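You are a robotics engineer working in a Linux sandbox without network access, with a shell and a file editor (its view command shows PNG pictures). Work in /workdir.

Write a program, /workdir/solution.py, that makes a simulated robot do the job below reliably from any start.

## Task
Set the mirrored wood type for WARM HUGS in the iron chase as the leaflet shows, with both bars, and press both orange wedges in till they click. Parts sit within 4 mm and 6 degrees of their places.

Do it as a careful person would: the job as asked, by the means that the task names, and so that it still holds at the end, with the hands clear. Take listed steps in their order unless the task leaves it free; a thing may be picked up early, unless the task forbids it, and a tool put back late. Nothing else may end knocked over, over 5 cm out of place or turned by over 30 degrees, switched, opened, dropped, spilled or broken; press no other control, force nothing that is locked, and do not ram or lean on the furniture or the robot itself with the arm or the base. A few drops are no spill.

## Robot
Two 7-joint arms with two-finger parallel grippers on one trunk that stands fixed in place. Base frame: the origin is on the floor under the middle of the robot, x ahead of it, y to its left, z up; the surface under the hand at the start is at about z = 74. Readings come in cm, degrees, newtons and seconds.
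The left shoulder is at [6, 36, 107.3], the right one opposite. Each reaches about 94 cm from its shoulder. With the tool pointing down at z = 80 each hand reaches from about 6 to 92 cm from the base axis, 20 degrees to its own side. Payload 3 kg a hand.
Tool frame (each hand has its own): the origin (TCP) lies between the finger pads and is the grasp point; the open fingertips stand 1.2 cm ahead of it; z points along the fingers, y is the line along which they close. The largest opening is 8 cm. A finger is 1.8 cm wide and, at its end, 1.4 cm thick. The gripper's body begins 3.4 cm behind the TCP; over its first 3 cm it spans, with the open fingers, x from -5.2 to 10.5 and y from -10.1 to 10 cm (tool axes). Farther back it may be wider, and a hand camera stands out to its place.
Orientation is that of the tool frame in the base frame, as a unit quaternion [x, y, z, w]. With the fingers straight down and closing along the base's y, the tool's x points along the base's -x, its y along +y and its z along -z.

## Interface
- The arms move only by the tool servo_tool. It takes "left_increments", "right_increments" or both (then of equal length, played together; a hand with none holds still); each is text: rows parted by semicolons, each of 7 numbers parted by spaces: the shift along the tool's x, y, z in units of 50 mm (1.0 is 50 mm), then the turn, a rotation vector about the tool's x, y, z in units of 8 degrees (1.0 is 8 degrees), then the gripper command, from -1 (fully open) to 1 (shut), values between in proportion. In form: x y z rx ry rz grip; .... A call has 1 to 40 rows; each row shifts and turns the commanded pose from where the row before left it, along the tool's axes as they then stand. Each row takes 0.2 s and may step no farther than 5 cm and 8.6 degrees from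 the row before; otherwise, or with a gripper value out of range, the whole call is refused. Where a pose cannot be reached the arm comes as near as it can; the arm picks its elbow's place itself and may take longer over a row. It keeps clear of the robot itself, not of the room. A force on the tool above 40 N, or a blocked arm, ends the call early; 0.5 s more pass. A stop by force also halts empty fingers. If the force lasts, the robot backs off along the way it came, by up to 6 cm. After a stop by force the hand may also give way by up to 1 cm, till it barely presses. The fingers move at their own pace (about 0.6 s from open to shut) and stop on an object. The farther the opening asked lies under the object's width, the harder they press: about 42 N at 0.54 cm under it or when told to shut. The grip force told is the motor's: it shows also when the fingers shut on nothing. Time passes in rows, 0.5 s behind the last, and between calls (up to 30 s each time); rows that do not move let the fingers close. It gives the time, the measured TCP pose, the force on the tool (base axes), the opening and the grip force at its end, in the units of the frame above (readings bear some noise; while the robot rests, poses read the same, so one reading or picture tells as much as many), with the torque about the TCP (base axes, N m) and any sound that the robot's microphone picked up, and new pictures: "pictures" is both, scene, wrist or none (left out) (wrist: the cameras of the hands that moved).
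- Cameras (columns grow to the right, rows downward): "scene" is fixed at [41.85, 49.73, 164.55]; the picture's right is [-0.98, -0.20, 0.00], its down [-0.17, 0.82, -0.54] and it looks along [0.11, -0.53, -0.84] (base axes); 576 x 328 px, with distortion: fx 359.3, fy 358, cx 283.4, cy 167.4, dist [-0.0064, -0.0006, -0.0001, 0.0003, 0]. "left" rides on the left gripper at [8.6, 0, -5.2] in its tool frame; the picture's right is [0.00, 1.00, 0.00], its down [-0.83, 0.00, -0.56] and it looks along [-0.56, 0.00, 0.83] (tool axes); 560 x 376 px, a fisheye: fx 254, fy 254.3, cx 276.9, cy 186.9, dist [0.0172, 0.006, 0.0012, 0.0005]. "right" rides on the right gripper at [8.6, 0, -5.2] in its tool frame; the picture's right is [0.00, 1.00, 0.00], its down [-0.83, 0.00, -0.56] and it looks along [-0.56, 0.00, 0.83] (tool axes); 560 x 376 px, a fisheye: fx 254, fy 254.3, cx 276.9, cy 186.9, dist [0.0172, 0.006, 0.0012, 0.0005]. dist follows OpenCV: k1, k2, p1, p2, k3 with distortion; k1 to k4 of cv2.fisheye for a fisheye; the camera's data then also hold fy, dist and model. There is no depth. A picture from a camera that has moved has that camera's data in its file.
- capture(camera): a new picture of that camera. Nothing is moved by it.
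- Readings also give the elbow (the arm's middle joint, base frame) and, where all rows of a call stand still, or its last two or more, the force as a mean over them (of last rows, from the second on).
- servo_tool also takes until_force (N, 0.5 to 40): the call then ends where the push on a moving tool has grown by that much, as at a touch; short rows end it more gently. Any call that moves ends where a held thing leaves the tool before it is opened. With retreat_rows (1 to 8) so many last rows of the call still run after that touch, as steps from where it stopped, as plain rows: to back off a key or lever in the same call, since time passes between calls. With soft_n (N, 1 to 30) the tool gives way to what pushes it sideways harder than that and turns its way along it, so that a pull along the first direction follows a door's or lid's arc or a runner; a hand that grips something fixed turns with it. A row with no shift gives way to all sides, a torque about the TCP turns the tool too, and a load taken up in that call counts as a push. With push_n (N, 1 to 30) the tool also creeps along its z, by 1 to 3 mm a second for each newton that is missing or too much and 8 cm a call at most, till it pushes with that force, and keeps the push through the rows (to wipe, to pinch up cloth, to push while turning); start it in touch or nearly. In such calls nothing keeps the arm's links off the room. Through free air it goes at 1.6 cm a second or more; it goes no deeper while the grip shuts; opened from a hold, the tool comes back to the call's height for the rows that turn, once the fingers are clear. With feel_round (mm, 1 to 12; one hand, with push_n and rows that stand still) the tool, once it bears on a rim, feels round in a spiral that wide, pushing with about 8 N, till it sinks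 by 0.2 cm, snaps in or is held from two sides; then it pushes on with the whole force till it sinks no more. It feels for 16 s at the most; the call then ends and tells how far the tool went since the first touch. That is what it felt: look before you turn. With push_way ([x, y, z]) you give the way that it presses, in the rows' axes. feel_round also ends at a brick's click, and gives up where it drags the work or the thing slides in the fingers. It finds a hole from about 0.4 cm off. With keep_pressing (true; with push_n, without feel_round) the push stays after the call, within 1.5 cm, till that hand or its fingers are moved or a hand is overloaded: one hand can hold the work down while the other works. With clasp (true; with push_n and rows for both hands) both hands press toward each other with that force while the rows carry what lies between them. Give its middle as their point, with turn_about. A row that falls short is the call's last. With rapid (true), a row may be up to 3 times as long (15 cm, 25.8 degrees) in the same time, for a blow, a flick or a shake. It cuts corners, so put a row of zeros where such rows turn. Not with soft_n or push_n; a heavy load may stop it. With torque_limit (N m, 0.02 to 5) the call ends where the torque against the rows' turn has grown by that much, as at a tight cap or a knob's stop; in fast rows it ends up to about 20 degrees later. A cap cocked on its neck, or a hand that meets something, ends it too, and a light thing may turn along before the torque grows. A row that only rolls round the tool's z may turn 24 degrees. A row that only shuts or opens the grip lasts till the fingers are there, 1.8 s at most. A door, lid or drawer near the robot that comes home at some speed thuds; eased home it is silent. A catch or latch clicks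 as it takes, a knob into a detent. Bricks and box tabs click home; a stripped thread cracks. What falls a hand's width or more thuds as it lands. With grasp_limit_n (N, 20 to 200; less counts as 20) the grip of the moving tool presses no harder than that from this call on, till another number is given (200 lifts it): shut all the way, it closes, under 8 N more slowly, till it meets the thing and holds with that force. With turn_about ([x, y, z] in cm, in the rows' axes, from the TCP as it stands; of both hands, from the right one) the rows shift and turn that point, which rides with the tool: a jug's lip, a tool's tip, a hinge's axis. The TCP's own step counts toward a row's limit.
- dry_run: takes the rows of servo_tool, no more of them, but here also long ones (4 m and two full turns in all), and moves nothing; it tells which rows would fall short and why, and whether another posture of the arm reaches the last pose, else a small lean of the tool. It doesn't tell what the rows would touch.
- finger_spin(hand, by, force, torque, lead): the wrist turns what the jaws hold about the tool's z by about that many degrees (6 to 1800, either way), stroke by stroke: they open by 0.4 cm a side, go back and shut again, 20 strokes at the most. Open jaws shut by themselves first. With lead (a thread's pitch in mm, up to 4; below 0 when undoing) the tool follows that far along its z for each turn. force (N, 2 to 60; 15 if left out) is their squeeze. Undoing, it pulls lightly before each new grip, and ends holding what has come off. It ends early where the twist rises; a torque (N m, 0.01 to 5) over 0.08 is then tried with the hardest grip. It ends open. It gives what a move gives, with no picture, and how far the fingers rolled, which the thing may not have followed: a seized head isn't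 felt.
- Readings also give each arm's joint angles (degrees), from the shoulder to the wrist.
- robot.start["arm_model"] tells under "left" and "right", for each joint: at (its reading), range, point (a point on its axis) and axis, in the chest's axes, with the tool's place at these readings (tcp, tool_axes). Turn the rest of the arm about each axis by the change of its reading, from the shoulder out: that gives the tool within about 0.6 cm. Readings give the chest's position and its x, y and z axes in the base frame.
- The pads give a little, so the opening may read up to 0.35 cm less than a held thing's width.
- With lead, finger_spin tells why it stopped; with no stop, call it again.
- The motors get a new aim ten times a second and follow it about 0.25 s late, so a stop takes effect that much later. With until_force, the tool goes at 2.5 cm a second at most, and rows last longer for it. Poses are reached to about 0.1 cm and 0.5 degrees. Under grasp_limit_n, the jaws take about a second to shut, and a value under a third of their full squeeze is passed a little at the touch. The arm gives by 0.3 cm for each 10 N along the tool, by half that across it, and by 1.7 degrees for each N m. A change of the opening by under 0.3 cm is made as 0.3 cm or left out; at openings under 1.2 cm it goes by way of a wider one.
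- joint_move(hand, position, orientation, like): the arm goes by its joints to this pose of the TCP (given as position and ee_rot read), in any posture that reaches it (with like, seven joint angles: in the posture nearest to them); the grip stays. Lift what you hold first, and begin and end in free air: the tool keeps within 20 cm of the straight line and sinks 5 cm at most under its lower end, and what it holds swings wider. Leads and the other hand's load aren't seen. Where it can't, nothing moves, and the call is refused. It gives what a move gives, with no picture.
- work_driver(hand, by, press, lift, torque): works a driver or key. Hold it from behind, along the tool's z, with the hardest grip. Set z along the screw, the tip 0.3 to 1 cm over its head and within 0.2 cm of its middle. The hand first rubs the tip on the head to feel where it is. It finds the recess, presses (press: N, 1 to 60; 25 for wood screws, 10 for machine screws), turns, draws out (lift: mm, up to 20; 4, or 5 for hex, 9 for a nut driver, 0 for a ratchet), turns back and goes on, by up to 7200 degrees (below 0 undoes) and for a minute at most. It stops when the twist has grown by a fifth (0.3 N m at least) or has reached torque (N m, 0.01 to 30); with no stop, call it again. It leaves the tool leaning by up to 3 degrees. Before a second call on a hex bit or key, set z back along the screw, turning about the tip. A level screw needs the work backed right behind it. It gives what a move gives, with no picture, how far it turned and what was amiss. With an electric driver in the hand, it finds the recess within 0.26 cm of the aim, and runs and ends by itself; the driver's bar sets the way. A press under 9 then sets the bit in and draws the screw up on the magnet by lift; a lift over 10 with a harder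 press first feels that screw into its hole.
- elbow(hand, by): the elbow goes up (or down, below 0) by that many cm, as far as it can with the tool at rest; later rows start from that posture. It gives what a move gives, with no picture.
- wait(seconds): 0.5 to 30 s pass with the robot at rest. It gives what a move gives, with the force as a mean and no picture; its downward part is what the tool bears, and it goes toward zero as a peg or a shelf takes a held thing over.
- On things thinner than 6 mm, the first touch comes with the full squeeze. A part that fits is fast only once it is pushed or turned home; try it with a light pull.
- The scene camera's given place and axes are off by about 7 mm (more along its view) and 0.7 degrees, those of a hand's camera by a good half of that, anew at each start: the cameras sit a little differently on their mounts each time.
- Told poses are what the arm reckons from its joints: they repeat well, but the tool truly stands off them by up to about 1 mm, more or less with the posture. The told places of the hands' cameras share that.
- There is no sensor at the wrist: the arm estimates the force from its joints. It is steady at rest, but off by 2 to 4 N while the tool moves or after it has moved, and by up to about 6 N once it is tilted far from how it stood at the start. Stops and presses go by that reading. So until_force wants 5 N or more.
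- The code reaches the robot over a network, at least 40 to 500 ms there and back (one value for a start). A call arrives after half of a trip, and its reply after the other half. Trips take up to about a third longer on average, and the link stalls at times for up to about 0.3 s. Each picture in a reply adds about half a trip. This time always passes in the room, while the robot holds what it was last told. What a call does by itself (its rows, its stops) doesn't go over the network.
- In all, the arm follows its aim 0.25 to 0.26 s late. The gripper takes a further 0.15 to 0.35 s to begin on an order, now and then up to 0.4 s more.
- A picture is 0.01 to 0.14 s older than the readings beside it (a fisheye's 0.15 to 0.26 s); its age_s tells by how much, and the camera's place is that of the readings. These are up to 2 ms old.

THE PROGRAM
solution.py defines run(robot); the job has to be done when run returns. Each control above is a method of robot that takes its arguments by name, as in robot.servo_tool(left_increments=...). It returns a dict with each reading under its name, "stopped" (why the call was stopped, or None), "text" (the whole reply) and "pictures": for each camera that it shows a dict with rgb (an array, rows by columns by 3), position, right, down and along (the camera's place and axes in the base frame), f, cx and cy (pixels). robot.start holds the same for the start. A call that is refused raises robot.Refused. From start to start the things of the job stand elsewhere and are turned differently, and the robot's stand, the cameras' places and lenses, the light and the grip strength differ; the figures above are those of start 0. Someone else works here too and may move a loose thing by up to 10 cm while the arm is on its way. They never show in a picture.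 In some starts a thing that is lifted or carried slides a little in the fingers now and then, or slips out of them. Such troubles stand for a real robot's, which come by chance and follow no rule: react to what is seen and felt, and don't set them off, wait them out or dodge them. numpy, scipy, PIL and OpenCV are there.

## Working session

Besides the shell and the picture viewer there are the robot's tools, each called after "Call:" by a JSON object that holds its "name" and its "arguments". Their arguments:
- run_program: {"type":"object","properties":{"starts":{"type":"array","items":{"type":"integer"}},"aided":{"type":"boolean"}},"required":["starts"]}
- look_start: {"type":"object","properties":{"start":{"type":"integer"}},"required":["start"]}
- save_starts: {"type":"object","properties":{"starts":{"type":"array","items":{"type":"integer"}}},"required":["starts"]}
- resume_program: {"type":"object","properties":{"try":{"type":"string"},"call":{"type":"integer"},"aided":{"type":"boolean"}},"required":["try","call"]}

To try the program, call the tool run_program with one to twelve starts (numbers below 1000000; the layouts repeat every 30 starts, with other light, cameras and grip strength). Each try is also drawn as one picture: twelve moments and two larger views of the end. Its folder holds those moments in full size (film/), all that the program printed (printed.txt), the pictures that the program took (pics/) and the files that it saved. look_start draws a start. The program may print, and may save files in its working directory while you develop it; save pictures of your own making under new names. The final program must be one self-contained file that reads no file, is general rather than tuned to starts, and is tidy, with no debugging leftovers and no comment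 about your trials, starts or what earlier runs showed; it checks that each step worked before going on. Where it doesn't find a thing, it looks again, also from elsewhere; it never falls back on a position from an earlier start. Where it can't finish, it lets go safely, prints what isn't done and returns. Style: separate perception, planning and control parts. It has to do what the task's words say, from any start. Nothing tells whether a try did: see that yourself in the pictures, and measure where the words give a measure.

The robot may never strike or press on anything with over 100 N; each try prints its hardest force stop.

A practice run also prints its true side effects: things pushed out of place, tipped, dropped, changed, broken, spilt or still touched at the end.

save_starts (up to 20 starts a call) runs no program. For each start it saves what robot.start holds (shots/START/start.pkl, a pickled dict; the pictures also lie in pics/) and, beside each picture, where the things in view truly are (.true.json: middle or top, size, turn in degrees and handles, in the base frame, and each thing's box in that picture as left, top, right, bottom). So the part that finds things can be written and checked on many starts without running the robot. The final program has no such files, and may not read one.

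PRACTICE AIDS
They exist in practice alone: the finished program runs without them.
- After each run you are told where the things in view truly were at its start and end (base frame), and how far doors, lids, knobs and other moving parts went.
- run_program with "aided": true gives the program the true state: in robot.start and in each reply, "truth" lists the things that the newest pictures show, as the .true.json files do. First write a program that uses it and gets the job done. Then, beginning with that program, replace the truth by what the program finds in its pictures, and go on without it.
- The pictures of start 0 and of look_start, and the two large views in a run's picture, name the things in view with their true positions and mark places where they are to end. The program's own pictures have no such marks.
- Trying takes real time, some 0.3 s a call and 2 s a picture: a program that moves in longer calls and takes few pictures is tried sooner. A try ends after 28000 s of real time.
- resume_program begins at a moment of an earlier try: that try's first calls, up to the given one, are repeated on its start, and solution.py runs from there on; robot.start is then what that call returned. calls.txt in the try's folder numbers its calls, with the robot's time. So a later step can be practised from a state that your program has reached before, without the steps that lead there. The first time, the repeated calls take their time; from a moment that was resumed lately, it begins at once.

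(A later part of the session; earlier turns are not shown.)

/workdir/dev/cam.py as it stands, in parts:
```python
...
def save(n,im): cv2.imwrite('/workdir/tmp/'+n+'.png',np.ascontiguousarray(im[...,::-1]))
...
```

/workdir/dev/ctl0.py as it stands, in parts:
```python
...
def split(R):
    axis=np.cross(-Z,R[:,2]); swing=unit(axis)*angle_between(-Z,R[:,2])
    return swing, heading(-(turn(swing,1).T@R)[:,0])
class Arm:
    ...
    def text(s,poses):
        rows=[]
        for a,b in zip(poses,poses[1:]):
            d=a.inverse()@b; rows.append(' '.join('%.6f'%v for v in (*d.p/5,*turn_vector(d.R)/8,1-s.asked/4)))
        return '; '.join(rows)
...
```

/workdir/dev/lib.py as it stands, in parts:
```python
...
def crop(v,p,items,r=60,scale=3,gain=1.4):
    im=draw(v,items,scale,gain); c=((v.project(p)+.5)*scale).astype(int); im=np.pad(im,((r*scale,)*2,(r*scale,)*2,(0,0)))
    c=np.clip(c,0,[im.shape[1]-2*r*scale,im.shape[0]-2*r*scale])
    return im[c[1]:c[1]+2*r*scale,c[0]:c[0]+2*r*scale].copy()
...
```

Call:
{"name": "run_program", "arguments": {"starts": [3000,3001,3002,3003,3004,3005,3006,3007,3008,3011,3013,3020]}}

```text
start 3000: the program ran to its end; ended at 1074 s after 626 calls; force stops 0; side effects: none; picture: runs/035_start3000/film.png
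truly, at the start (base frame, cm): letter w block middle [66.3, -24.0, 75.8], turned -86.0 degrees; letter a block middle [60.9, 17.8, 75.8], turned 177.0 degrees; letter r block middle [40.1, -25.6, 75.8], turned -43.0 degrees; letter m block middle [43.2, 0.2, 75.8], turned 117.0 degrees; heart block middle [71.1, 19.5, 75.8], turned 174.0 degrees; brown reglet bar middle [39.2, 12.5, 75.4], turned 105.0 degrees; fir block middle [53.4, -29.4, 75.8], turned -111.0 degrees; letter h block middle [52.0, 11.1, 75.8], turned 145.0 degrees; letter u block middle [70.3, -13.7, 75.8], turned 5.0 degrees; letter g block middle [74.6, 28.6, 75.5], turned 21.0 degrees; letter s block middle [78.8, -29.4, 75.2], turned -173.0 degrees; snowflake block middle [48.7, -14.6, 75.8], turned 88.0 degrees; blue foot stick middle [65.4, -36.4, 75.4], turned 173.0 degrees; orange quoin wedge middle [45.6, 27.5, 75.3], turned -119.0 degrees; orange quoin wedge middle [40.8, -5.5, 75.3], turned -151.0 degrees; iron chase middle [60.3, -2.0, 75.4], turned -90.0 degrees
truly, at the end (base frame, cm): letter w block middle [64.2, -7.5, 76.2], turned -90.0 degrees; letter a block middle [64.2, -4.0, 76.2], turned -90.0 degrees; letter r block middle [64.2, -1.2, 76.2], turned -90.0 degrees; letter m block middle [64.2, 1.9, 76.2], turned -90.0 degrees; heart block middle [64.2, 4.8, 76.2], turned -90.0 degrees; brown reglet bar middle [61.8, -1.8, 75.8], turned 90.0 degrees; fir block middle [59.4, -8.7, 76.2], turned -90.0 degrees; letter h block middle [59.4, -6.1, 76.2], turned -90.0 degrees; letter u block middle [59.4, -3.4, 76.2], turned -90.0 degrees; letter g block middle [59.4, -0.8, 76.2], turned -90.0 degrees; letter s block middle [59.4, 1.6, 76.2], turned -90.0 degrees; snowflake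 block middle [59.4, 4.3, 76.2], turned -90.0 degrees; blue foot stick middle [57.0, -1.9, 75.8], turned -90.0 degrees; orange quoin wedge middle [55.5, 2.3, 76.0], turned -90.0 degrees; orange quoin wedge middle [55.5, -6.1, 76.0], turned 90.0 degrees
A: stopped in row 10 (left hand): the held thing left the tool; the commanded pose is now the measured one
foot stick: stopped in row 13 (right hand): the held thing left the tool; the commanded pose is now the measured one
left wedge: stopped in row 9 (left hand): the held thing left the tool; the commanded pose is now the measured one
left wedge: stopped in row 13 (left hand): the held thing left the tool; the commanded pose is now the measured one
The form is set and locked.

start 3001: the program ran to its end; ended at 824 s after 520 calls; force stops 0; side effects: none; picture: runs/035_start3001/film.png
truly, at the start (base frame, cm): letter w block middle [74.0, -19.3, 75.6], turned -96.0 degrees; letter a block middle [74.7, 41.8, 75.5], turned -128.0 degrees; letter r block middle [42.8, -3.2, 75.8], turned -155.0 degrees; letter m block middle [43.0, 10.0, 75.8], turned 28.0 degrees; heart block middle [71.8, 17.7, 75.8], turned -21.0 degrees; brown reglet bar middle [40.6, 33.2, 75.4], turned 69.0 degrees; fir block middle [69.8, -28.8, 75.6], turned 151.0 degrees; letter h block middle [50.0, 43.1, 75.8], turned 90.0 degrees; letter u block middle [66.3, -9.9, 75.8], turned 49.0 degrees; letter g block middle [70.7, 30.6, 75.8], turned -21.0 degrees; letter s block middle [68.7, -23.0, 75.8], turned -172.0 degrees; snowflake block middle [59.1, 43.2, 75.8], turned -118.0 degrees; blue foot stick middle [54.1, -26.6, 75.4], turned -129.0 degrees; orange quoin wedge middle [50.3, 7.3, 75.3], turned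 -55.0 degrees; orange quoin wedge middle [36.5, -9.2, 74.7], turned 104.0 degrees; green project board middle [55.8, 8.0, 74.3], turned -90.0 degrees
truly, at the end (base frame, cm): letter w block middle [64.2, 2.4, 76.2], turned -90.0 degrees; letter a block middle [64.2, 5.9, 76.2], turned -90.0 degrees; letter r block middle [64.2, 8.7, 76.2], turned -90.0 degrees; letter m block middle [64.2, 11.8, 76.2], turned -90.0 degrees; heart block middle [64.2, 14.7, 76.2], turned -90.0 degrees; brown reglet bar middle [61.8, 8.0, 75.8], turned 90.0 degrees; fir block middle [59.4, 1.3, 76.2], turned -90.0 degrees; letter h block middle [59.4, 3.8, 76.2], turned -90.0 degrees; letter u block middle [59.4, 6.5, 76.2], turned -90.0 degrees; letter g block middle [59.4, 9.1, 76.2], turned -90.0 degrees; letter s block middle [59.4, 11.6, 76.2], turned -90.0 degrees; snowflake block middle [59.4, 14.2, 76.2], turned -90.0 degrees; blue foot stick middle [57.0, 7.9, 75.8], turned -90.0 degrees; orange quoin wedge middle [55.5, 12.2, 76.0], turned 90.0 degrees; orange quoin wedge middle [55.5, 3.8, 76.0], turned 90.0 degrees
M: stopped in row 1 (left hand): the held thing left the tool; the commanded pose is now the measured one
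The form is set and locked.

start 3002: the program ran to its end; ended at 960 s after 528 calls; force stops 0; side effects: none; picture: runs/035_start3002/film.png
truly, at the start (base frame, cm): letter w block middle [76.3, -12.5, 75.8], turned -98.0 degrees; letter a block middle [75.6, 40.2, 75.8], turned -161.0 degrees; letter r block middle [55.4, -6.4, 75.8], turned 153.0 degrees; letter m block middle [56.7, 41.9, 75.8], turned 63.0 degrees; heart block middle [76.1, 25.6, 75.8], turned 102.0 degrees; brown reglet bar middle [57.2, 22.4, 75.4], turned 168.0 degrees; fir block middle [65.2, -26.8, 75.8], turned 7.0 degrees; letter h block middle [49.7, 33.0, 75.8], turned -151.0 degrees; letter u block middle [73.7, -4.8, 75.8], turned 127.0 degrees; letter g block middle [76.7, 12.9, 75.8], turned 15.0 degrees; letter s block middle [66.4, -19.5, 75.8], turned 109.0 degrees; snowflake block middle [43.9, 8.6, 75.8], turned -126.0 degrees; blue foot stick middle [40.9, -3.2, 74.6], turned 81.0 degrees; orange quoin wedge middle [44.4, 20.1, 75.3], turned -178.0 degrees; orange quoin wedge middle [50.5, 7.3, 75.3], turned 131.0 degrees; green project board middle [60.8, 8.0, 74.3], turned -90.0 degrees
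truly, at the end (base frame, cm): letter w block middle [69.1, 2.4, 76.2], turned -90.0 degrees; letter a block middle [69.1, 6.0, 76.2], turned -90.0 degrees; letter r block middle [69.1, 8.8, 76.2], turned -90.0 degrees; letter m block middle [69.1, 11.9, 76.2], turned -90.0 degrees; heart block middle [69.1, 14.8, 76.2], turned -90.0 degrees; brown reglet bar middle [66.7, 8.1, 75.8], turned 90.0 degrees; fir block middle [64.3, 1.3, 76.2], turned -90.0 degrees; letter h block middle [64.3, 3.9, 76.2], turned -90.0 degrees; letter u block middle [64.3, 6.6, 76.2], turned -90.0 degrees; letter g block middle [64.3, 9.2, 76.2], turned -90.0 degrees; letter s block middle [64.3, 11.6, 76.2], turned -90.0 degrees; snowflake block middle [64.3, 14.3, 76.2], turned -90.0 degrees; blue foot stick middle [61.9, 8.1, 75.8], turned 90.0 degrees; orange quoin wedge middle [60.5, 12.3, 76.0], turned 89.0 degrees; orange quoin wedge middle [60.5, 3.9, 76.0], turned 90.0 degrees
reglet: the fingers missed the reglet
The form is set and locked.

start 3003: the program ran to its end; ended at 944 s after 568 calls; force stops 0; side effects: none; picture: runs/035_start3003/film.png
truly, at the start (base frame, cm): letter w block middle [72.5, -15.6, 75.8], turned 43.0 degrees; letter a block middle [82.0, 32.8, 75.2], turned 140.0 degrees; letter r block middle [47.8, -22.3, 75.8], turned 110.0 degrees; letter m block middle [54.6, 37.8, 75.8], turned 73.0 degrees; heart block middle [68.3, 36.6, 75.8], turned -71.0 degrees; brown reglet bar middle [50.5, 25.9, 75.4], turned -131.0 degrees; fir block middle [64.9, -31.7, 75.8], turned -175.0 degrees; letter h block middle [78.2, 38.6, 75.8], turned 103.0 degrees; letter u block middle [76.7, 15.7, 75.8], turned -91.0 degrees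; letter g block middle [71.5, 20.3, 75.8], turned 110.0 degrees; letter s block middle [76.7, -22.0, 75.8], turned 174.0 degrees; snowflake block middle [44.9, 16.0, 75.8], turned -121.0 degrees; blue foot stick middle [47.7, -6.4, 75.4], turned -107.0 degrees; orange quoin wedge middle [59.8, 37.1, 75.3], turned -131.0 degrees; orange quoin wedge middle [64.9, -23.7, 75.3], turned -124.0 degrees; green project board middle [60.8, 3.0, 74.3], turned -90.0 degrees
truly, at the end (base frame, cm): letter w block middle [69.2, -2.6, 76.2], turned -90.0 degrees; letter a block middle [69.2, 0.9, 76.2], turned -90.0 degrees; letter r block middle [69.2, 3.8, 76.2], turned -90.0 degrees; letter m block middle [69.1, 6.9, 76.2], turned -90.0 degrees; heart block middle [69.1, 9.8, 76.2], turned -90.0 degrees; brown reglet bar middle [66.8, 3.0, 75.8], turned -90.0 degrees; fir block middle [64.4, -3.6, 76.2], turned -90.0 degrees; letter h block middle [64.4, -1.1, 76.2], turned -90.0 degrees; letter u block middle [64.4, 1.6, 76.2], turned -90.0 degrees; letter g block middle [64.4, 4.2, 76.2], turned -90.0 degrees; letter s block middle [64.3, 6.6, 76.2], turned -90.0 degrees; snowflake block middle [64.3, 9.2, 76.2], turned -90.0 degrees; blue foot stick middle [62.0, 3.0, 75.8], turned -90.0 degrees; orange quoin wedge middle [60.5, 7.2, 76.0], turned 90.0 degrees; orange quoin wedge middle [60.5, -1.2, 76.0], turned 90.0 degrees
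H: the H is not at its place yet
The form is set and locked.

start 3004: the program ran to its end; ended at 1056 s after 702 calls; force stops 0; side effects: none; picture: runs/035_start3004/film.png
truly, at the start (base frame, cm): letter w block middle [74.6, -29.0, 75.6], turned 139.0 degrees; letter a block middle [76.2, 31.5, 75.2], turned 100.0 degrees; letter r block middle [60.1, -20.5, 75.8], turned 88.0 degrees; letter m block middle [49.5, 35.3, 75.8], turned 26.0 degrees; heart block middle [71.9, 14.9, 75.8], turned -22.0 degrees; brown reglet bar middle [43.4, 14.9, 75.4], turned -170.0 degrees; fir block middle [51.3, -27.2, 75.8], turned 146.0 degrees; letter h block middle [64.3, 39.5, 75.7], turned -17.0 degrees; letter u block middle [70.0, -12.5, 75.8], turned -174.0 degrees; letter g block middle [64.5, 28.6, 75.8], turned 114.0 degrees; letter s block middle [62.1, -27.2, 75.8], turned -37.0 degrees; snowflake block middle [42.0, 24.5, 75.8], turned 147.0 degrees; blue foot stick middle [41.4, -19.1, 75.4], turned -102.0 degrees; orange quoin wedge middle [45.6, 10.5, 75.3], turned -165.0 degrees; orange quoin wedge middle [56.4, -29.3, 75.3], turned -25.0 degrees; iron chase middle [60.3, 3.0, 75.4], turned -90.0 degrees
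truly, at the end (base frame, cm): letter w block middle [64.2, -2.7, 76.2], turned -90.0 degrees; letter a block middle [64.2, 0.9, 76.2], turned -90.0 degrees; letter r block middle [64.2, 3.7, 76.2], turned -90.0 degrees; letter m block middle [64.2, 6.8, 76.2], turned -90.0 degrees; heart block middle [64.2, 9.7, 76.2], turned -90.0 degrees; brown reglet bar middle [61.8, 3.0, 75.8], turned -90.0 degrees; fir block middle [59.4, -3.7, 76.2], turned -90.0 degrees; letter h block middle [59.4, -1.2, 76.2], turned -90.0 degrees; letter u block middle [59.4, 1.5, 76.2], turned -90.0 degrees; letter g block middle [59.4, 4.1, 76.2], turned -90.0 degrees; letter s block middle [59.4, 6.6, 76.2], turned -90.0 degrees; snowflake block middle [59.4, 9.2, 76.2], turned -90.0 degrees; blue foot stick middle [57.0, 2.9, 75.8], turned -90.0 degrees; orange quoin wedge middle [55.5, 7.2, 76.0], turned 89.0 degrees; orange quoin wedge middle [55.5, -1.2, 76.0], turned 90.0 degrees
left wedge: the left wedge sits badly in the fingers
right wedge: the right wedge is not to be seen
The form is set and locked.

start 3005: the program ran to its end; ended at 1029 s after 566 calls; force stops 0; side effects: none; picture: runs/035_start3005/film.png
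truly, at the start (base frame, cm): letter w block middle [88.8, -28.7, 75.2], turned 172.0 degrees; letter a block middle [77.9, 27.1, 75.8], turned -52.0 degrees; letter r block middle [55.8, -15.2, 75.8], turned -87.0 degrees; letter m block middle [63.0, 13.4, 75.8], turned -99.0 degrees; heart block middle [69.9, 17.9, 75.8], turned -54.0 degrees; brown reglet bar middle [45.9, 26.2, 75.4], turned 106.0 degrees; fir block middle [50.6, -26.6, 75.8], turned -16.0 degrees; letter h block middle [65.7, 29.0, 75.8], turned -32.0 degrees; letter u block middle [67.3, -26.0, 75.8], turned 17.0 degrees; letter g block middle [76.4, 19.3, 75.8], turned 88.0 degrees; letter s block middle [75.5, -5.1, 75.8], turned -119.0 degrees; snowflake block middle [58.5, 35.1, 75.6], turned 148.0 degrees; blue foot stick middle [47.6, 4.3, 75.4], turned 129.0 degrees; orange quoin wedge middle [56.1, 19.3, 75.3], turned -104.0 degrees; orange quoin wedge middle [57.0, -23.1, 75.3], turned 100.0 degrees; iron chase middle [65.3, -2.0, 75.4], turned -90.0 degrees
truly, at the end (base frame, cm): letter w block middle [69.2, -7.6, 76.2], turned -90.0 degrees; letter a block middle [69.2, -4.0, 76.2], turned -90.0 degrees; letter r block middle [69.2, -1.2, 76.2], turned -90.0 degrees; letter m block middle [69.2, 1.9, 76.2], turned -90.0 degrees; heart block middle [69.2, 4.8, 76.2], turned -90.0 degrees; brown reglet bar middle [66.8, -1.9, 75.8], turned 90.0 degrees; fir block middle [64.3, -8.6, 76.2], turned -90.0 degrees; letter h block middle [64.4, -6.1, 76.2], turned -90.0 degrees; letter u block middle [64.4, -3.4, 76.2], turned -90.0 degrees; letter g block middle [64.4, -0.8, 76.2], turned -90.0 degrees; letter s block middle [64.4, 1.6, 76.2], turned -90.0 degrees; snowflake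 block middle [64.4, 4.3, 76.2], turned -90.0 degrees; blue foot stick middle [61.9, -2.0, 75.8], turned 90.0 degrees; orange quoin wedge middle [60.5, 2.3, 76.0], turned 89.0 degrees; orange quoin wedge middle [60.5, -6.1, 76.0], turned 90.0 degrees
foot stick: the foot stick does not go in
The form is set and locked.

start 3006: the program ran to its end; ended at 955 s after 537 calls; force stops 0; side effects: none; picture: runs/035_start3006/film.png
truly, at the start (base frame, cm): letter w block middle [71.7, -12.3, 75.8], turned 100.0 degrees; letter a block middle [71.0, 27.4, 75.8], turned -119.0 degrees; letter r block middle [44.1, -33.6, 75.8], turned 32.0 degrees; letter m block middle [42.2, 29.5, 75.8], turned -46.0 degrees; heart block middle [70.7, 21.4, 75.8], turned -148.0 degrees; brown reglet bar middle [42.0, 2.2, 75.4], turned 152.0 degrees; fir block middle [45.3, -22.4, 75.8], turned 137.0 degrees; letter h block middle [38.0, 16.2, 75.7], turned 56.0 degrees; letter u block middle [66.3, -17.0, 75.8], turned -180.0 degrees; letter g block middle [71.1, 8.0, 75.8], turned 42.0 degrees; letter s block middle [62.3, -17.6, 75.8], turned 164.0 degrees; snowflake block middle [48.0, 20.3, 75.8], turned -21.0 degrees; blue foot stick middle [53.9, 12.0, 75.4], turned -5.0 degrees; orange quoin wedge middle [50.3, 30.3, 75.3], turned -154.0 degrees; orange quoin wedge middle [42.1, -15.6, 75.3], turned -63.0 degrees; iron chase middle [60.3, -2.0, 75.4], turned -90.0 degrees
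truly, at the end (base frame, cm): letter w block middle [64.3, -7.5, 76.2], turned -90.0 degrees; letter a block middle [64.3, -4.0, 76.2], turned -90.0 degrees; letter r block middle [64.4, -1.2, 76.2], turned -90.0 degrees; letter m block middle [64.4, 1.9, 76.2], turned -90.0 degrees; heart block middle [64.4, 4.8, 76.2], turned -90.0 degrees; brown reglet bar middle [61.9, -1.9, 75.8], turned 90.0 degrees; fir block middle [59.5, -8.5, 76.2], turned -90.0 degrees; letter h block middle [59.5, -6.0, 76.2], turned -90.0 degrees; letter u block middle [59.5, -3.3, 76.2], turned -90.0 degrees; letter g block middle [59.6, -0.7, 76.2], turned -90.0 degrees; letter s block middle [59.6, 1.7, 76.2], turned -90.0 degrees; snowflake block middle [59.6, 4.4, 76.2], turned -90.0 degrees; blue foot stick middle [57.1, -1.8, 75.8], turned -90.0 degrees; orange quoin wedge middle [55.7, 2.4, 76.0], turned 90.0 degrees; orange quoin wedge middle [55.7, -6.0, 76.0], turned 89.0 degrees
The form is set and locked.

start 3007: the program ran to its end; ended at 919 s after 507 calls; force stops 0; side effects: none; picture: runs/035_start3007/film.png
truly, at the start (base frame, cm): letter w block middle [69.8, -15.1, 75.8], turned -178.0 degrees; letter a block middle [61.5, 35.4, 75.8], turned 16.0 degrees; letter r block middle [57.0, -17.6, 75.8], turned -165.0 degrees; letter m block middle [62.9, 43.4, 75.8], turned 115.0 degrees; heart block middle [72.2, 36.4, 75.8], turned -115.0 degrees; brown reglet bar middle [41.4, 24.0, 75.4], turned -137.0 degrees; fir block middle [42.2, 8.5, 75.8], turned 134.0 degrees; letter h block middle [41.3, 15.1, 75.8], turned -84.0 degrees; letter u block middle [72.0, -22.1, 75.8], turned -177.0 degrees; letter g block middle [65.0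, 24.3, 75.8], turned -102.0 degrees; letter s block middle [71.3, 7.1, 75.8], turned -100.0 degrees; snowflake block middle [53.0, 29.7, 75.8], turned 173.0 degrees; blue foot stick middle [43.6, -9.3, 75.4], turned 90.0 degrees; orange quoin wedge middle [47.1, 11.5, 75.3], turned 105.0 degrees; orange quoin wedge middle [46.9, -20.4, 75.3], turned -142.0 degrees; green project board middle [55.8, 8.0, 74.3], turned -90.0 degrees
truly, at the end (base frame, cm): letter w block middle [64.3, 2.3, 76.2], turned -90.0 degrees; letter a block middle [64.3, 5.9, 76.2], turned -90.0 degrees; letter r block middle [64.3, 8.7, 76.2], turned -90.0 degrees; letter m block middle [64.3, 11.8, 76.2], turned -90.0 degrees; heart block middle [64.3, 14.7, 76.2], turned -90.0 degrees; brown reglet bar middle [61.9, 8.0, 75.8], turned -90.0 degrees; fir block middle [59.5, 1.4, 76.2], turned -90.0 degrees; letter h block middle [59.5, 3.9, 76.2], turned -90.0 degrees; letter u block middle [59.5, 6.6, 76.2], turned -90.0 degrees; letter g block middle [59.5, 9.2, 76.2], turned -90.0 degrees; letter s block middle [59.5, 11.6, 76.2], turned -90.0 degrees; snowflake block middle [59.5, 14.2, 76.2], turned -90.0 degrees; blue foot stick middle [57.1, 8.0, 75.8], turned 90.0 degrees; orange quoin wedge middle [55.7, 12.2, 76.0], turned 91.0 degrees; orange quoin wedge middle [55.7, 3.8, 76.0], turned 91.0 degrees
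The form is set and locked.

start 3008: the program ran to its end; ended at 1005 s after 577 calls; force stops 0; side effects: none; picture: runs/035_start3008/film.png
truly, at the start (base frame, cm): letter w block middle [79.3, -24.7, 75.6], turned 29.0 degrees; letter a block middle [74.9, 38.6, 75.8], turned 64.0 degrees; letter r block middle [54.7, -3.5, 75.8], turned 160.0 degrees; letter m block middle [50.1, 17.7, 75.8], turned 119.0 degrees; heart block middle [68.9, 19.9, 75.8], turned 94.0 degrees; brown reglet bar middle [47.2, 35.9, 75.4], turned 100.0 degrees; fir block middle [42.8, -14.7, 75.7], turned 134.0 degrees; letter h block middle [54.4, 11.4, 75.8], turned 94.0 degrees; letter u block middle [75.7, 13.1, 75.8], turned -108.0 degrees; letter g block middle [66.4, 39.0, 75.8], turned -83.0 degrees; letter s block middle [68.7, -17.7, 75.8], turned -144.0 degrees; snowflake block middle [64.5, 27.4, 75.8], turned 145.0 degrees; blue foot stick middle [55.2, -19.7, 75.4], turned -161.0 degrees; orange quoin wedge middle [78.7, 43.3, 75.2], turned -16.0 degrees; orange quoin wedge middle [54.0, 7.0, 75.3], turned -150.0 degrees; green project board middle [60.8, 8.0, 74.3], turned -90.0 degrees
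truly, at the end (base frame, cm): letter w block middle [69.2, 2.3, 76.2], turned -90.0 degrees; letter a block middle [69.2, 5.9, 76.2], turned -90.0 degrees; letter r block middle [69.2, 8.7, 76.2], turned -90.0 degrees; letter m block middle [69.2, 11.8, 76.2], turned -90.0 degrees; heart block middle [69.2, 14.7, 76.2], turned -90.0 degrees; brown reglet bar middle [66.8, 8.0, 75.8], turned 90.0 degrees; fir block middle [64.4, 1.3, 76.2], turned -90.0 degrees; letter h block middle [64.4, 3.8, 76.2], turned -90.0 degrees; letter u block middle [64.4, 6.5, 76.2], turned -90.0 degrees; letter g block middle [64.4, 9.1, 76.2], turned -90.0 degrees; letter s block middle [64.4, 11.5, 76.2], turned -90.0 degrees; snowflake block middle [64.4, 14.2, 76.2], turned -90.0 degrees; blue foot stick middle [62.0, 8.0, 75.8], turned -90.0 degrees; orange quoin wedge middle [60.6, 3.8, 76.0], turned 90.0 degrees; orange quoin wedge middle [60.6, 12.2, 76.0], turned 89.0 degrees
W: stopped in row 4 (right hand): the held thing left the tool; the commanded pose is now the measured one
snowflake: the snowflake is not at its place yet
The form is set and locked.

start 3011: the program ran to its end; ended at 944 s after 566 calls; force stops 0; side effects: none; picture: runs/035_start3011/film.png
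truly, at the start (base frame, cm): letter w block middle [82.5, -16.4, 75.8], turned 100.0 degrees; letter a block middle [80.7, 42.8, 75.8], turned -24.0 degrees; letter r block middle [69.0, -6.3, 75.8], turned -99.0 degrees; letter m block middle [52.9, 39.7, 75.8], turned -93.0 degrees; heart block middle [74.0, 28.7, 75.8], turned -152.0 degrees; brown reglet bar middle [52.7, 30.1, 75.4], turned 161.0 degrees; fir block middle [67.0, -22.6, 75.8], turned -157.0 degrees; letter h block middle [67.5, 45.5, 75.8], turned 10.0 degrees; letter u block middle [80.3, 13.1, 75.8], turned -11.0 degrees; letter g block middle [72.9, 43.2, 75.8], turned -113.0 degrees; letter s block middle [80.6, -10.3, 75.8], turned -79.0 degrees; snowflake block middle [61.2, 48.6, 75.8], turned -16.0 degrees; blue foot stick middle [62.4, -12.0, 75.4], turned -1.0 degrees; orange quoin wedge middle [60.1, 10.2, 75.3], turned 27.0 degrees; orange quoin wedge middle [46.6, 4.0, 74.7], turned 79.0 degrees; green project board middle [65.8, 13.0, 74.3], turned -90.0 degrees
truly, at the end (base frame, cm): letter w block middle [74.2, 7.4, 76.2], turned -90.0 degrees; letter a block middle [74.2, 10.9, 76.2], turned -90.0 degrees; letter r block middle [74.2, 13.7, 76.2], turned -90.0 degrees; letter m block middle [74.2, 16.8, 76.2], turned -90.0 degrees; heart block middle [74.2, 19.7, 76.2], turned -90.0 degrees; brown reglet bar middle [71.8, 13.0, 75.8], turned 90.0 degrees; fir block middle [69.4, 6.3, 76.2], turned -90.0 degrees; letter h block middle [69.4, 8.9, 76.2], turned -90.0 degrees; letter u block middle [69.4, 11.6, 76.2], turned -90.0 degrees; letter g block middle [69.4, 14.2, 76.2], turned -90.0 degrees; letter s block middle [69.4, 16.6, 76.2], turned -90.0 degrees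; snowflake block middle [69.4, 19.2, 76.2], turned -90.0 degrees; blue foot stick middle [67.0, 13.1, 75.8], turned -90.0 degrees; orange quoin wedge middle [65.5, 17.2, 76.0], turned 91.0 degrees; orange quoin wedge middle [65.5, 8.8, 76.0], turned 90.0 degrees
reglet: stopped in row 3 (left hand): the held thing left the tool; the commanded pose is now the measured one
The form is set and locked.

start 3013: the program ran to its end; ended at 952 s after 551 calls; force stops 0; side effects: none; picture: runs/035_start3013/film.png
truly, at the start (base frame, cm): letter w block middle [67.2, -16.8, 75.8], turned -55.0 degrees; letter a block middle [71.1, 18.2, 75.8], turned 53.0 degrees; letter r block middle [59.4, -14.4, 75.8], turned 2.0 degrees; letter m block middle [45.5, 23.2, 75.8], turned -179.0 degrees; heart block middle [76.7, 24.2, 75.8], turned -177.0 degrees; brown reglet bar middle [60.9, 24.4, 75.4], turned 0.0 degrees; fir block middle [44.8, -18.1, 75.8], turned 93.0 degrees; letter h block middle [57.6, 32.2, 75.8], turned 85.0 degrees; letter u block middle [77.2, 1.9, 75.8], turned -10.0 degrees; letter g block middle [75.5, 10.9, 75.8], turned 100.0 degrees; letter s block middle [77.3, -25.9, 75.8], turned 25.0 degrees; snowflake block middle [62.6, 38.5, 75.8], turned -103.0 degrees; blue foot stick middle [49.0, 1.1, 75.4], turned -23.0 degrees; orange quoin wedge middle [61.6, 15.5, 75.3], turned 159.0 degrees; orange quoin wedge middle [43.5, -6.9, 75.3], turned 137.0 degrees; iron chase middle [65.3, 3.0, 75.4], turned -90.0 degrees
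truly, at the end (base frame, cm): letter w block middle [69.2, -2.6, 76.2], turned -90.0 degrees; letter a block middle [69.2, 0.9, 76.2], turned -90.0 degrees; letter r block middle [69.2, 3.7, 76.2], turned -90.0 degrees; letter m block middle [69.2, 6.8, 76.2], turned -90.0 degrees; heart block middle [69.1, 9.7, 76.2], turned -90.0 degrees; brown reglet bar middle [66.7, 3.1, 75.8], turned -90.0 degrees; fir block middle [64.3, -3.7, 76.2], turned -90.0 degrees; letter h block middle [64.3, -1.2, 76.2], turned -90.0 degrees; letter u block middle [64.3, 1.6, 76.2], turned -90.0 degrees; letter g block middle [64.3, 4.2, 76.2], turned -90.0 degrees; letter s block middle [64.3, 6.6, 76.2], turned -90.0 degrees; snowflake block middle [64.3, 9.2, 76.2], turned -90.0 degrees; blue foot stick middle [61.9, 3.0, 75.8], turned -90.0 degrees; orange quoin wedge middle [60.5, 7.2, 76.0], turned 89.0 degrees; orange quoin wedge middle [60.5, -1.2, 76.0], turned 90.0 degrees
heart: the fingers missed the heart
The form is set and locked.

start 3020: the program ran to its end; ended at 2630 s after 1776 calls; force stops 0; side effects: none; picture: runs/035_start3020/film.png
truly, at the start (base frame, cm): letter w block middle [67.8, -22.1, 75.8], turned 49.0 degrees; letter a block middle [58.9, 37.6, 75.8], turned -17.0 degrees; letter r block middle [52.1, 24.7, 75.8], turned 129.0 degrees; letter m block middle [46.8, 34.9, 75.8], turned 85.0 degrees; heart block middle [62.1, -4.6, 75.8], turned -41.0 degrees; brown reglet bar middle [34.8, 27.5, 75.4], turned 56.0 degrees; fir block middle [43.9, -22.1, 75.8], turned 101.0 degrees; letter h block middle [39.9, 39.5, 75.8], turned 165.0 degrees; letter u block middle [70.2, -16.4, 75.5], turned 71.0 degrees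; letter g block middle [68.9, 33.1, 75.6], turned 3.0 degrees; letter s block middle [56.2, -16.0, 75.8], turned -13.0 degrees; snowflake block middle [46.1, 26.7, 75.8], turned -44.0 degrees; blue foot stick middle [39.3, -8.0, 75.4], turned -23.0 degrees; orange quoin wedge middle [44.5, 6.0, 75.3], turned -73.0 degrees; orange quoin wedge middle [34.9, 11.7, 75.3], turned -6.0 degrees; iron chase middle [55.3, 8.0, 75.4], turned -90.0 degrees
truly, at the end (base frame, cm): letter w block middle [59.4, 2.4, 76.2], turned -91.0 degrees; letter a block middle [59.4, 5.9, 76.2], turned -91.0 degrees; letter r block middle [59.5, 8.7, 76.2], turned -91.0 degrees; letter m block middle [59.5, 11.8, 76.2], turned -91.0 degrees; heart block middle [59.6, 14.7, 76.2], turned -91.0 degrees; brown reglet bar middle [57.1, 8.0, 75.8], turned 89.0 degrees; fir block middle [54.5, 1.5, 76.2], turned -91.0 degrees; letter h block middle [54.6, 4.0, 76.2], turned -91.0 degrees; letter u block middle [54.6, 6.7, 76.2], turned -91.0 degrees; letter g block middle [54.7, 9.3, 76.2], turned -91.0 degrees; letter s block middle [54.7, 11.7, 76.2], turned -91.0 degrees; snowflake block middle [54.8, 14.3, 76.2], turned -91.0 degrees; blue foot stick middle [52.3, 8.3, 75.8], turned -91.0 degrees; orange quoin wedge middle [50.9, 12.4, 76.1], turned 89.0 degrees; green project board middle [50.8, 8.0, 74.3], turned -90.0 degrees; iron chase middle [55.7, 8.1, 75.4], turned -91.0 degrees
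S: stopped in row 9 (right hand): the held thing left the tool; the commanded pose is now the measured one
G: stopped in row 4 (left hand): the held thing left the tool; the commanded pose is now the measured one
H: stopped in row 5 (left hand): the held thing left the tool; the commanded pose is now the measured one
left wedge: the left wedge is not at its place yet
right wedge: the right wedge is not to be seen
right wedge: the right wedge is not to be seen
right wedge: the right wedge is not to be seen
right wedge: the right wedge is not to be seen
right wedge: the right wedge is not to be seen
right wedge: the right wedge is not to be seen
right wedge: the right wedge is not to be seen
right wedge: the right wedge is not to be seen
right wedge: the right wedge is not to be seen
right wedge: the right wedge is not to be seen
right wedge: the right wedge is not to be seen
right wedge: the right wedge is not to be seen
right wedge: the right wedge is not to be seen
right wedge: the right wedge is not to be seen
Stopped: the right wedge could not be set
Not done: the right wedge is not set; the wedges have not both clicked
```

View /workdir/runs/035_start3020/film.png

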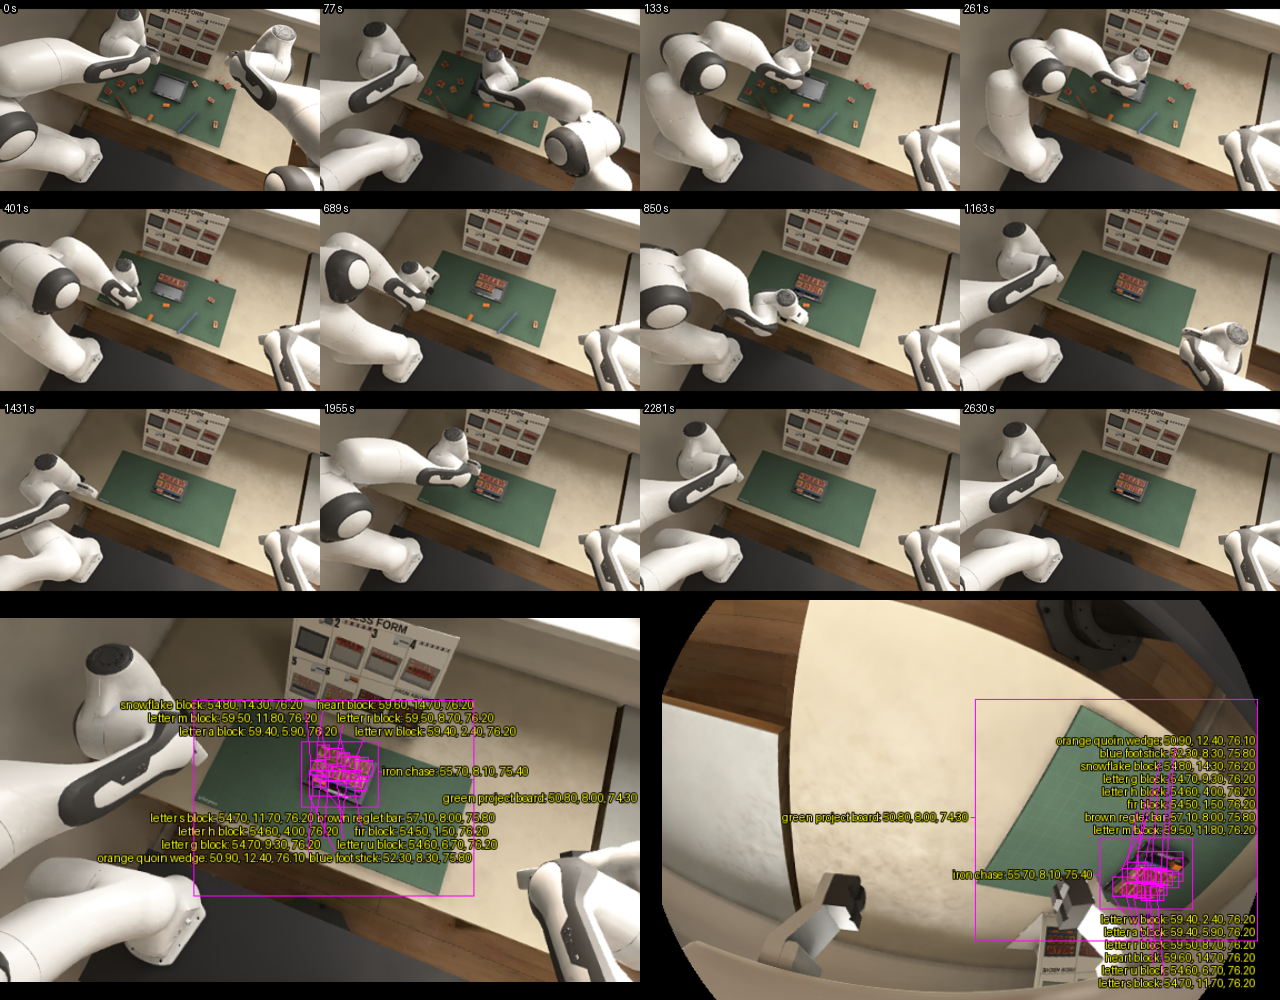

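```bash
cd /workdir; ls runs/035_start3020/pics | grep png | sort -n | sed -n '85,135p' | tr '\n' ' '; ls runs/035_start3020/pics | grep -c png
```

```text
502_right.png 507_left.png 510_left.png 518_left.png 532_left.png 534_left.png 537_left.png 540_left.png 547_left.png 555_left.png 561_left.png 572_left.png 579_left.png 585_left.png 591_left.png 595_left.png 602_left.png 610_left.png 616_left.png 626_left.png 634_left.png 640_left.png 643_left.png 648_right.png 653_left.png 656_left.png 659_left.png 664_right.png 668_right.png 673_left.png 676_left.png 681_right.png 684_right.png 689_left.png 692_left.png 697_right.png 700_right.png 705_left.png 708_left.png 714_right.png 717_right.png 724_left.png 729_right.png 734_left.png 739_right.png 744_left.png 749_right.png 754_left.png 760_right.png 765_left.png 770_right.png 347
```

```bash
cd /workdir && python - <<'EOF'
import glob
from PIL import Image,ImageDraw,ImageEnhance
ids='537 540 547 555 561 572 579 585 591 595 602 610 616 626 634 640'.split()
W,H=420,282
S=Image.new('RGB',(4*W,4*H))
for i,n in enumerate(ids):
    f=glob.glob(f'runs/035_start3020/pics/{n}_*.png')[0]
    im=ImageEnhance.Brightness(Image.open(f).convert('RGB').resize((W,H),Image.LANCZOS)).enhance(1.3)
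    ImageDraw.Draw(im).text((4,4),f.split('/')[-1],fill='yellow'); S.paste(im,(i%4*W,i//4*H))
S.save('tmp/a.png')
EOF
```

```text
(no output)
```

View /workdir/tmp/a.png

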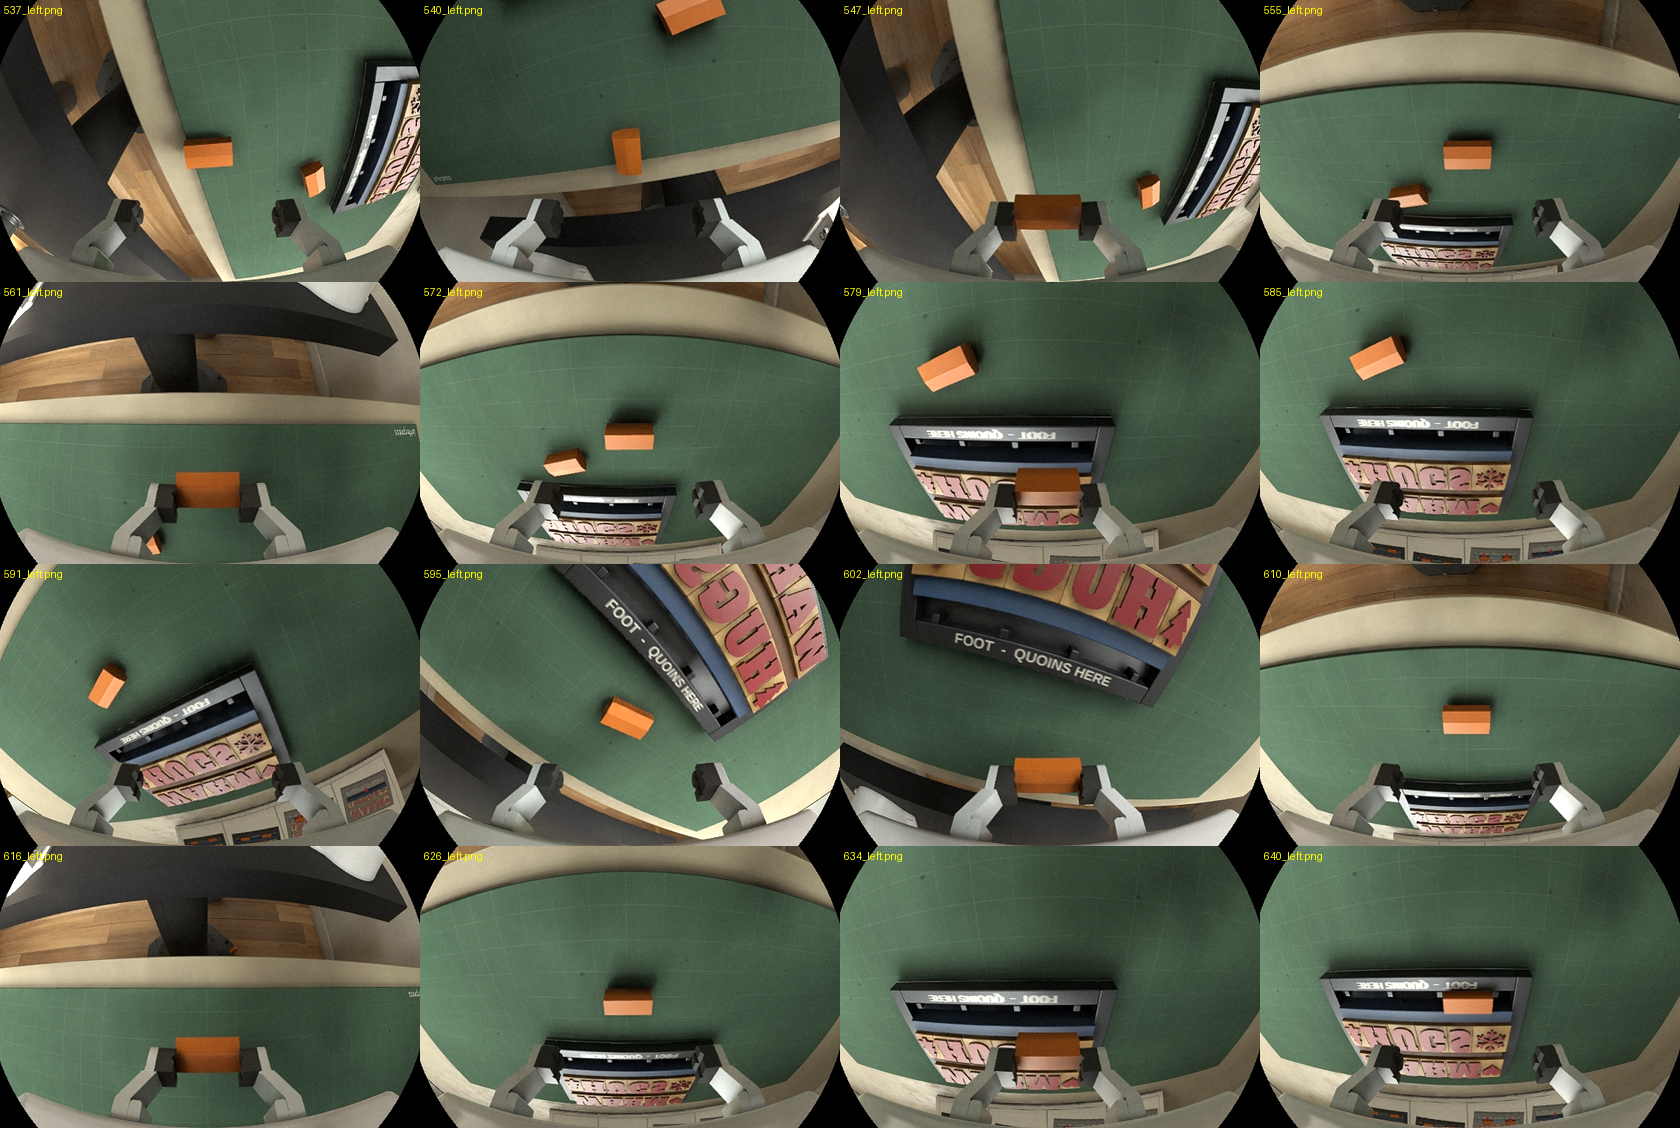

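```bash
cd /workdir && ls runs/035_start3020; cat runs/035_start3020/pics/579_left.json | head -c 900; echo; python - <<'EOF'
from PIL import Image
a=Image.open('runs/035_start3020/pics/616_left.png').convert('RGB').crop((250,90,380,170)).resize((650,400),Image.LANCZOS)
b=Image.open('runs/035_start3020/pics/579_left.png').convert('RGB').crop((170,160,400,320)).resize((575,400),Image.LANCZOS)
S=Image.new('RGB',(1225,400)); S.paste(a,(0,0)); S.paste(b,(650,0)); S.point(lambda v:min(255,int(v*1.5))).save('tmp/a.png')
EOF
awk '$2>840 && $2<960' runs/035_start3020/calls.txt | awk '{printf "%s:%s%s ",$1,$2,($4=="servo_tool"?"":$4)}'
```

```text
calls.txt
film
film.png
pics
printed.txt
solution.py
{"position": [41.84, 12.49, 86.13], "right": [-0.0013, 1.0, 0.0002], "down": [0.8271, 0.001, 0.5621], "along": [0.5621, 0.0008, -0.8271], "f": 254.0, "cx": 276.9, "cy": 186.9, "fy": 254.3, "dist": [0.0172, 0.006, 0.0012, 0.0005], "model": "fisheye", "age_s": 0.254}
483:843.0 484:844.0 485:845.3dry_run 486:848.6 487:849.5 488:851.8dry_run 489:855.4 490:857.3 491:859.2 492:860.7 493:861.6 494:862.2dry_run 495:865.9 496:869.1 497:870.4 498:872.1 499:872.4dry_run 500:873.7 501:874.6 502:875.5dry_run 503:878.1 504:880.0 505:882.4 506:883.9 507:884.8 508:885.2dry_run 509:890.0 510:893.1 511:894.4 512:896.1 513:896.4dry_run 514:897.9 515:903.0joint_move 516:905.7 517:906.6 518:907.5dry_run 519:908.8 520:910.8 521:912.8 522:914.1 523:915.6 524:916.6 525:918.1 526:920.0 527:921.3 528:923.1 529:924.5 530:925.4 531:926.8 532:927.7 533:927.9dry_run 534:928.1dry_run 535:929.8 536:930.8 537:931.7dry_run 538:931.9dry_run 539:935.5 540:936.4 541:937.3dry_run 542:939.2 543:941.1 544:943.4 545:944.9 546:945.8 547:946.9dry_run 548:951.9 549:955.2 550:956.5 551:958.2 552:958.5dry_run 553:959.8 
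```

View /workdir/tmp/a.png

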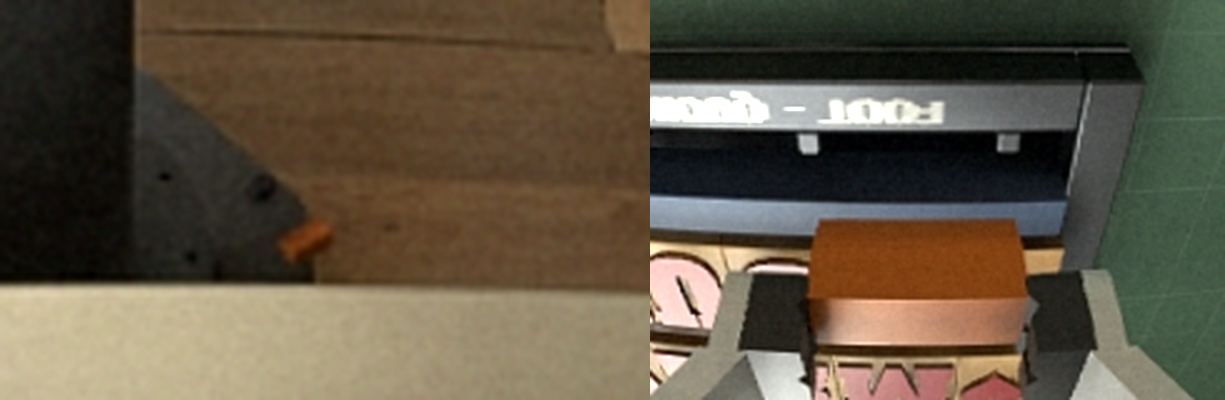

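```bash
cd /workdir && cat > solution.py <<'EOF'
def show(tag, r):
    print(tag, {k: r.get(k) for k in ("clock", "left_position", "left_ft_force", "left_ft_torque", "left_gripper_width", "left_grip_force", "stopped", "heard")})
    for t in r.get("truth") or []:
        if "wedge" in t["name"] or "chase" in t["name"] or "stick" in t["name"]:
            print("   ", t["name"], t["centre"], t["yaw"], t.get("tilt"))
def run(robot):
    show("start", robot.start)
    show("cap", robot.capture(camera="left"))
    w = robot.start["left_gripper_width"]
    g = 1 - 2 * (w + 0.5) / 8
    show("open", robot.servo_tool(left_increments=f"0 0 0 0 0 0 {g}", pictures="both"))
    show("up", robot.servo_tool(left_increments="; ".join([f"0 0 -0.15 0 0 0 {g}"] * 2), pictures="both"))
    show("up", robot.servo_tool(left_increments="; ".join([f"0 0 -0.2 0 0 0 {g}"] * 4), pictures="both"))
EOF
```

```text
(no output)
```

Call:
{"name": "resume_program", "arguments": {"try": "035_start3020", "call": 526, "aided": true}}

```text
start 3020: the program ran to its end; ended at 925 s after 4 calls; force stops 0; side effects: none; picture: runs/036_start3020/film.png
truly, at the start (base frame, cm): letter w block middle [67.8, -22.1, 75.8], turned 49.0 degrees; letter a block middle [58.9, 37.6, 75.8], turned -17.0 degrees; letter r block middle [52.1, 24.7, 75.8], turned 129.0 degrees; letter m block middle [46.8, 34.9, 75.8], turned 85.0 degrees; heart block middle [62.1, -4.6, 75.8], turned -41.0 degrees; brown reglet bar middle [34.8, 27.5, 75.4], turned 56.0 degrees; fir block middle [43.9, -22.1, 75.8], turned 101.0 degrees; letter h block middle [39.9, 39.5, 75.8], turned 165.0 degrees; letter u block middle [70.2, -16.4, 75.5], turned 71.0 degrees; letter g block middle [68.9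, 33.1, 75.6], turned 3.0 degrees; letter s block middle [56.2, -16.0, 75.8], turned -13.0 degrees; snowflake block middle [46.1, 26.7, 75.8], turned -44.0 degrees; blue foot stick middle [39.3, -8.0, 75.4], turned -23.0 degrees; orange quoin wedge middle [44.5, 6.0, 75.3], turned -73.0 degrees; orange quoin wedge middle [34.9, 11.7, 75.3], turned -6.0 degrees; iron chase middle [55.3, 8.0, 75.4], turned -90.0 degrees
truly, at the end (base frame, cm): letter w block middle [59.1, 2.5, 76.2], turned -90.0 degrees; letter a block middle [59.2, 6.0, 76.2], turned -90.0 degrees; letter r block middle [59.2, 8.8, 76.2], turned -90.0 degrees; letter m block middle [59.2, 11.9, 76.2], turned -90.0 degrees; heart block middle [59.2, 14.8, 76.2], turned -90.0 degrees; brown reglet bar middle [56.8, 8.1, 75.8], turned 90.0 degrees; fir block middle [54.3, 1.5, 76.2], turned -90.0 degrees; letter h block middle [54.3, 4.0, 76.2], turned -90.0 degrees; letter u block middle [54.4, 6.7, 76.2], turned -90.0 degrees; letter g block middle [54.4, 9.3, 76.2], turned -90.0 degrees; letter s block middle [54.4, 11.7, 76.2], turned -90.0 degrees; snowflake block middle [54.4, 14.3, 76.2], turned -90.0 degrees; blue foot stick middle [52.0, 8.2, 75.8], turned -90.0 degrees; orange quoin wedge middle [44.5, 6.0, 75.3], turned -73.0 degrees; orange quoin wedge middle [50.7, 12.4, 76.1], turned 90.0 degrees; green project board middle [50.8, 8.0, 74.3], turned -90.0 degrees
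start {'clock': 920.0, 'left_position': [50.78, 12.33, 78.09], 'left_ft_force': [-1.0, -0.9, 1.2], 'left_ft_torque': [0.07, 0.06, -0.03], 'left_gripper_width': 3.5, 'left_grip_force': 36.0, 'stopped': None, 'heard': None}
    blue foot stick [52.0, 8.2, 75.8] -90.0 0
    orange quoin wedge [44.5, 6.0, 75.3] -73.0 90
    orange quoin wedge [50.7, 12.3, 76.5] 90.0 0
cap {'clock': None, 'left_position': None, 'left_ft_force': None, 'left_ft_torque': None, 'left_gripper_width': None, 'left_grip_force': None, 'stopped': None, 'heard': None}
    blue foot stick [52.0, 8.2, 75.8] -90.0 0
    orange quoin wedge [44.5, 6.0, 75.3] -73.0 90
    orange quoin wedge [50.7, 12.3, 76.5] 90.0 0
open {'clock': 921.5, 'left_position': [50.78, 12.35, 78.09], 'left_ft_force': [-0.7, -0.7, 1.3], 'left_ft_torque': [0.09, 0.03, -0.05], 'left_gripper_width': 4.01, 'left_grip_force': 0.1, 'stopped': None, 'heard': None}
    blue foot stick [52.0, 8.2, 75.8] -90.0 0
    orange quoin wedge [44.5, 6.0, 75.3] -73.0 90
    orange quoin wedge [50.7, 12.4, 76.1] 90.0 13
up {'clock': 922.8, 'left_position': [50.76, 12.34, 79.55], 'left_ft_force': [-0.4, -2.0, -0.5], 'left_ft_torque': [0.24, -0.01, -0.04], 'left_gripper_width': 4.01, 'left_grip_force': 0.0, 'stopped': None, 'heard': None}
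    blue foot stick [52.0, 8.2, 75.8] -90.0 0
    orange quoin wedge [44.5, 6.0, 75.3] -73.0 90
    orange quoin wedge [50.7, 12.4, 76.1] 90.0 13
up {'clock': 924.5, 'left_position': [50.78, 12.38, 83.52], 'left_ft_force': [0.5, -1.1, -0.9], 'left_ft_torque': [0.18, 0.08, -0.15], 'left_gripper_width': 4.01, 'left_grip_force': 0.0, 'stopped': None, 'heard': None}
    blue foot stick [52.0, 8.2, 75.8] -90.0 0
    orange quoin wedge [44.5, 6.0, 75.3] -73.0 90
    orange quoin wedge [50.7, 12.4, 76.1] 90.0 13
```

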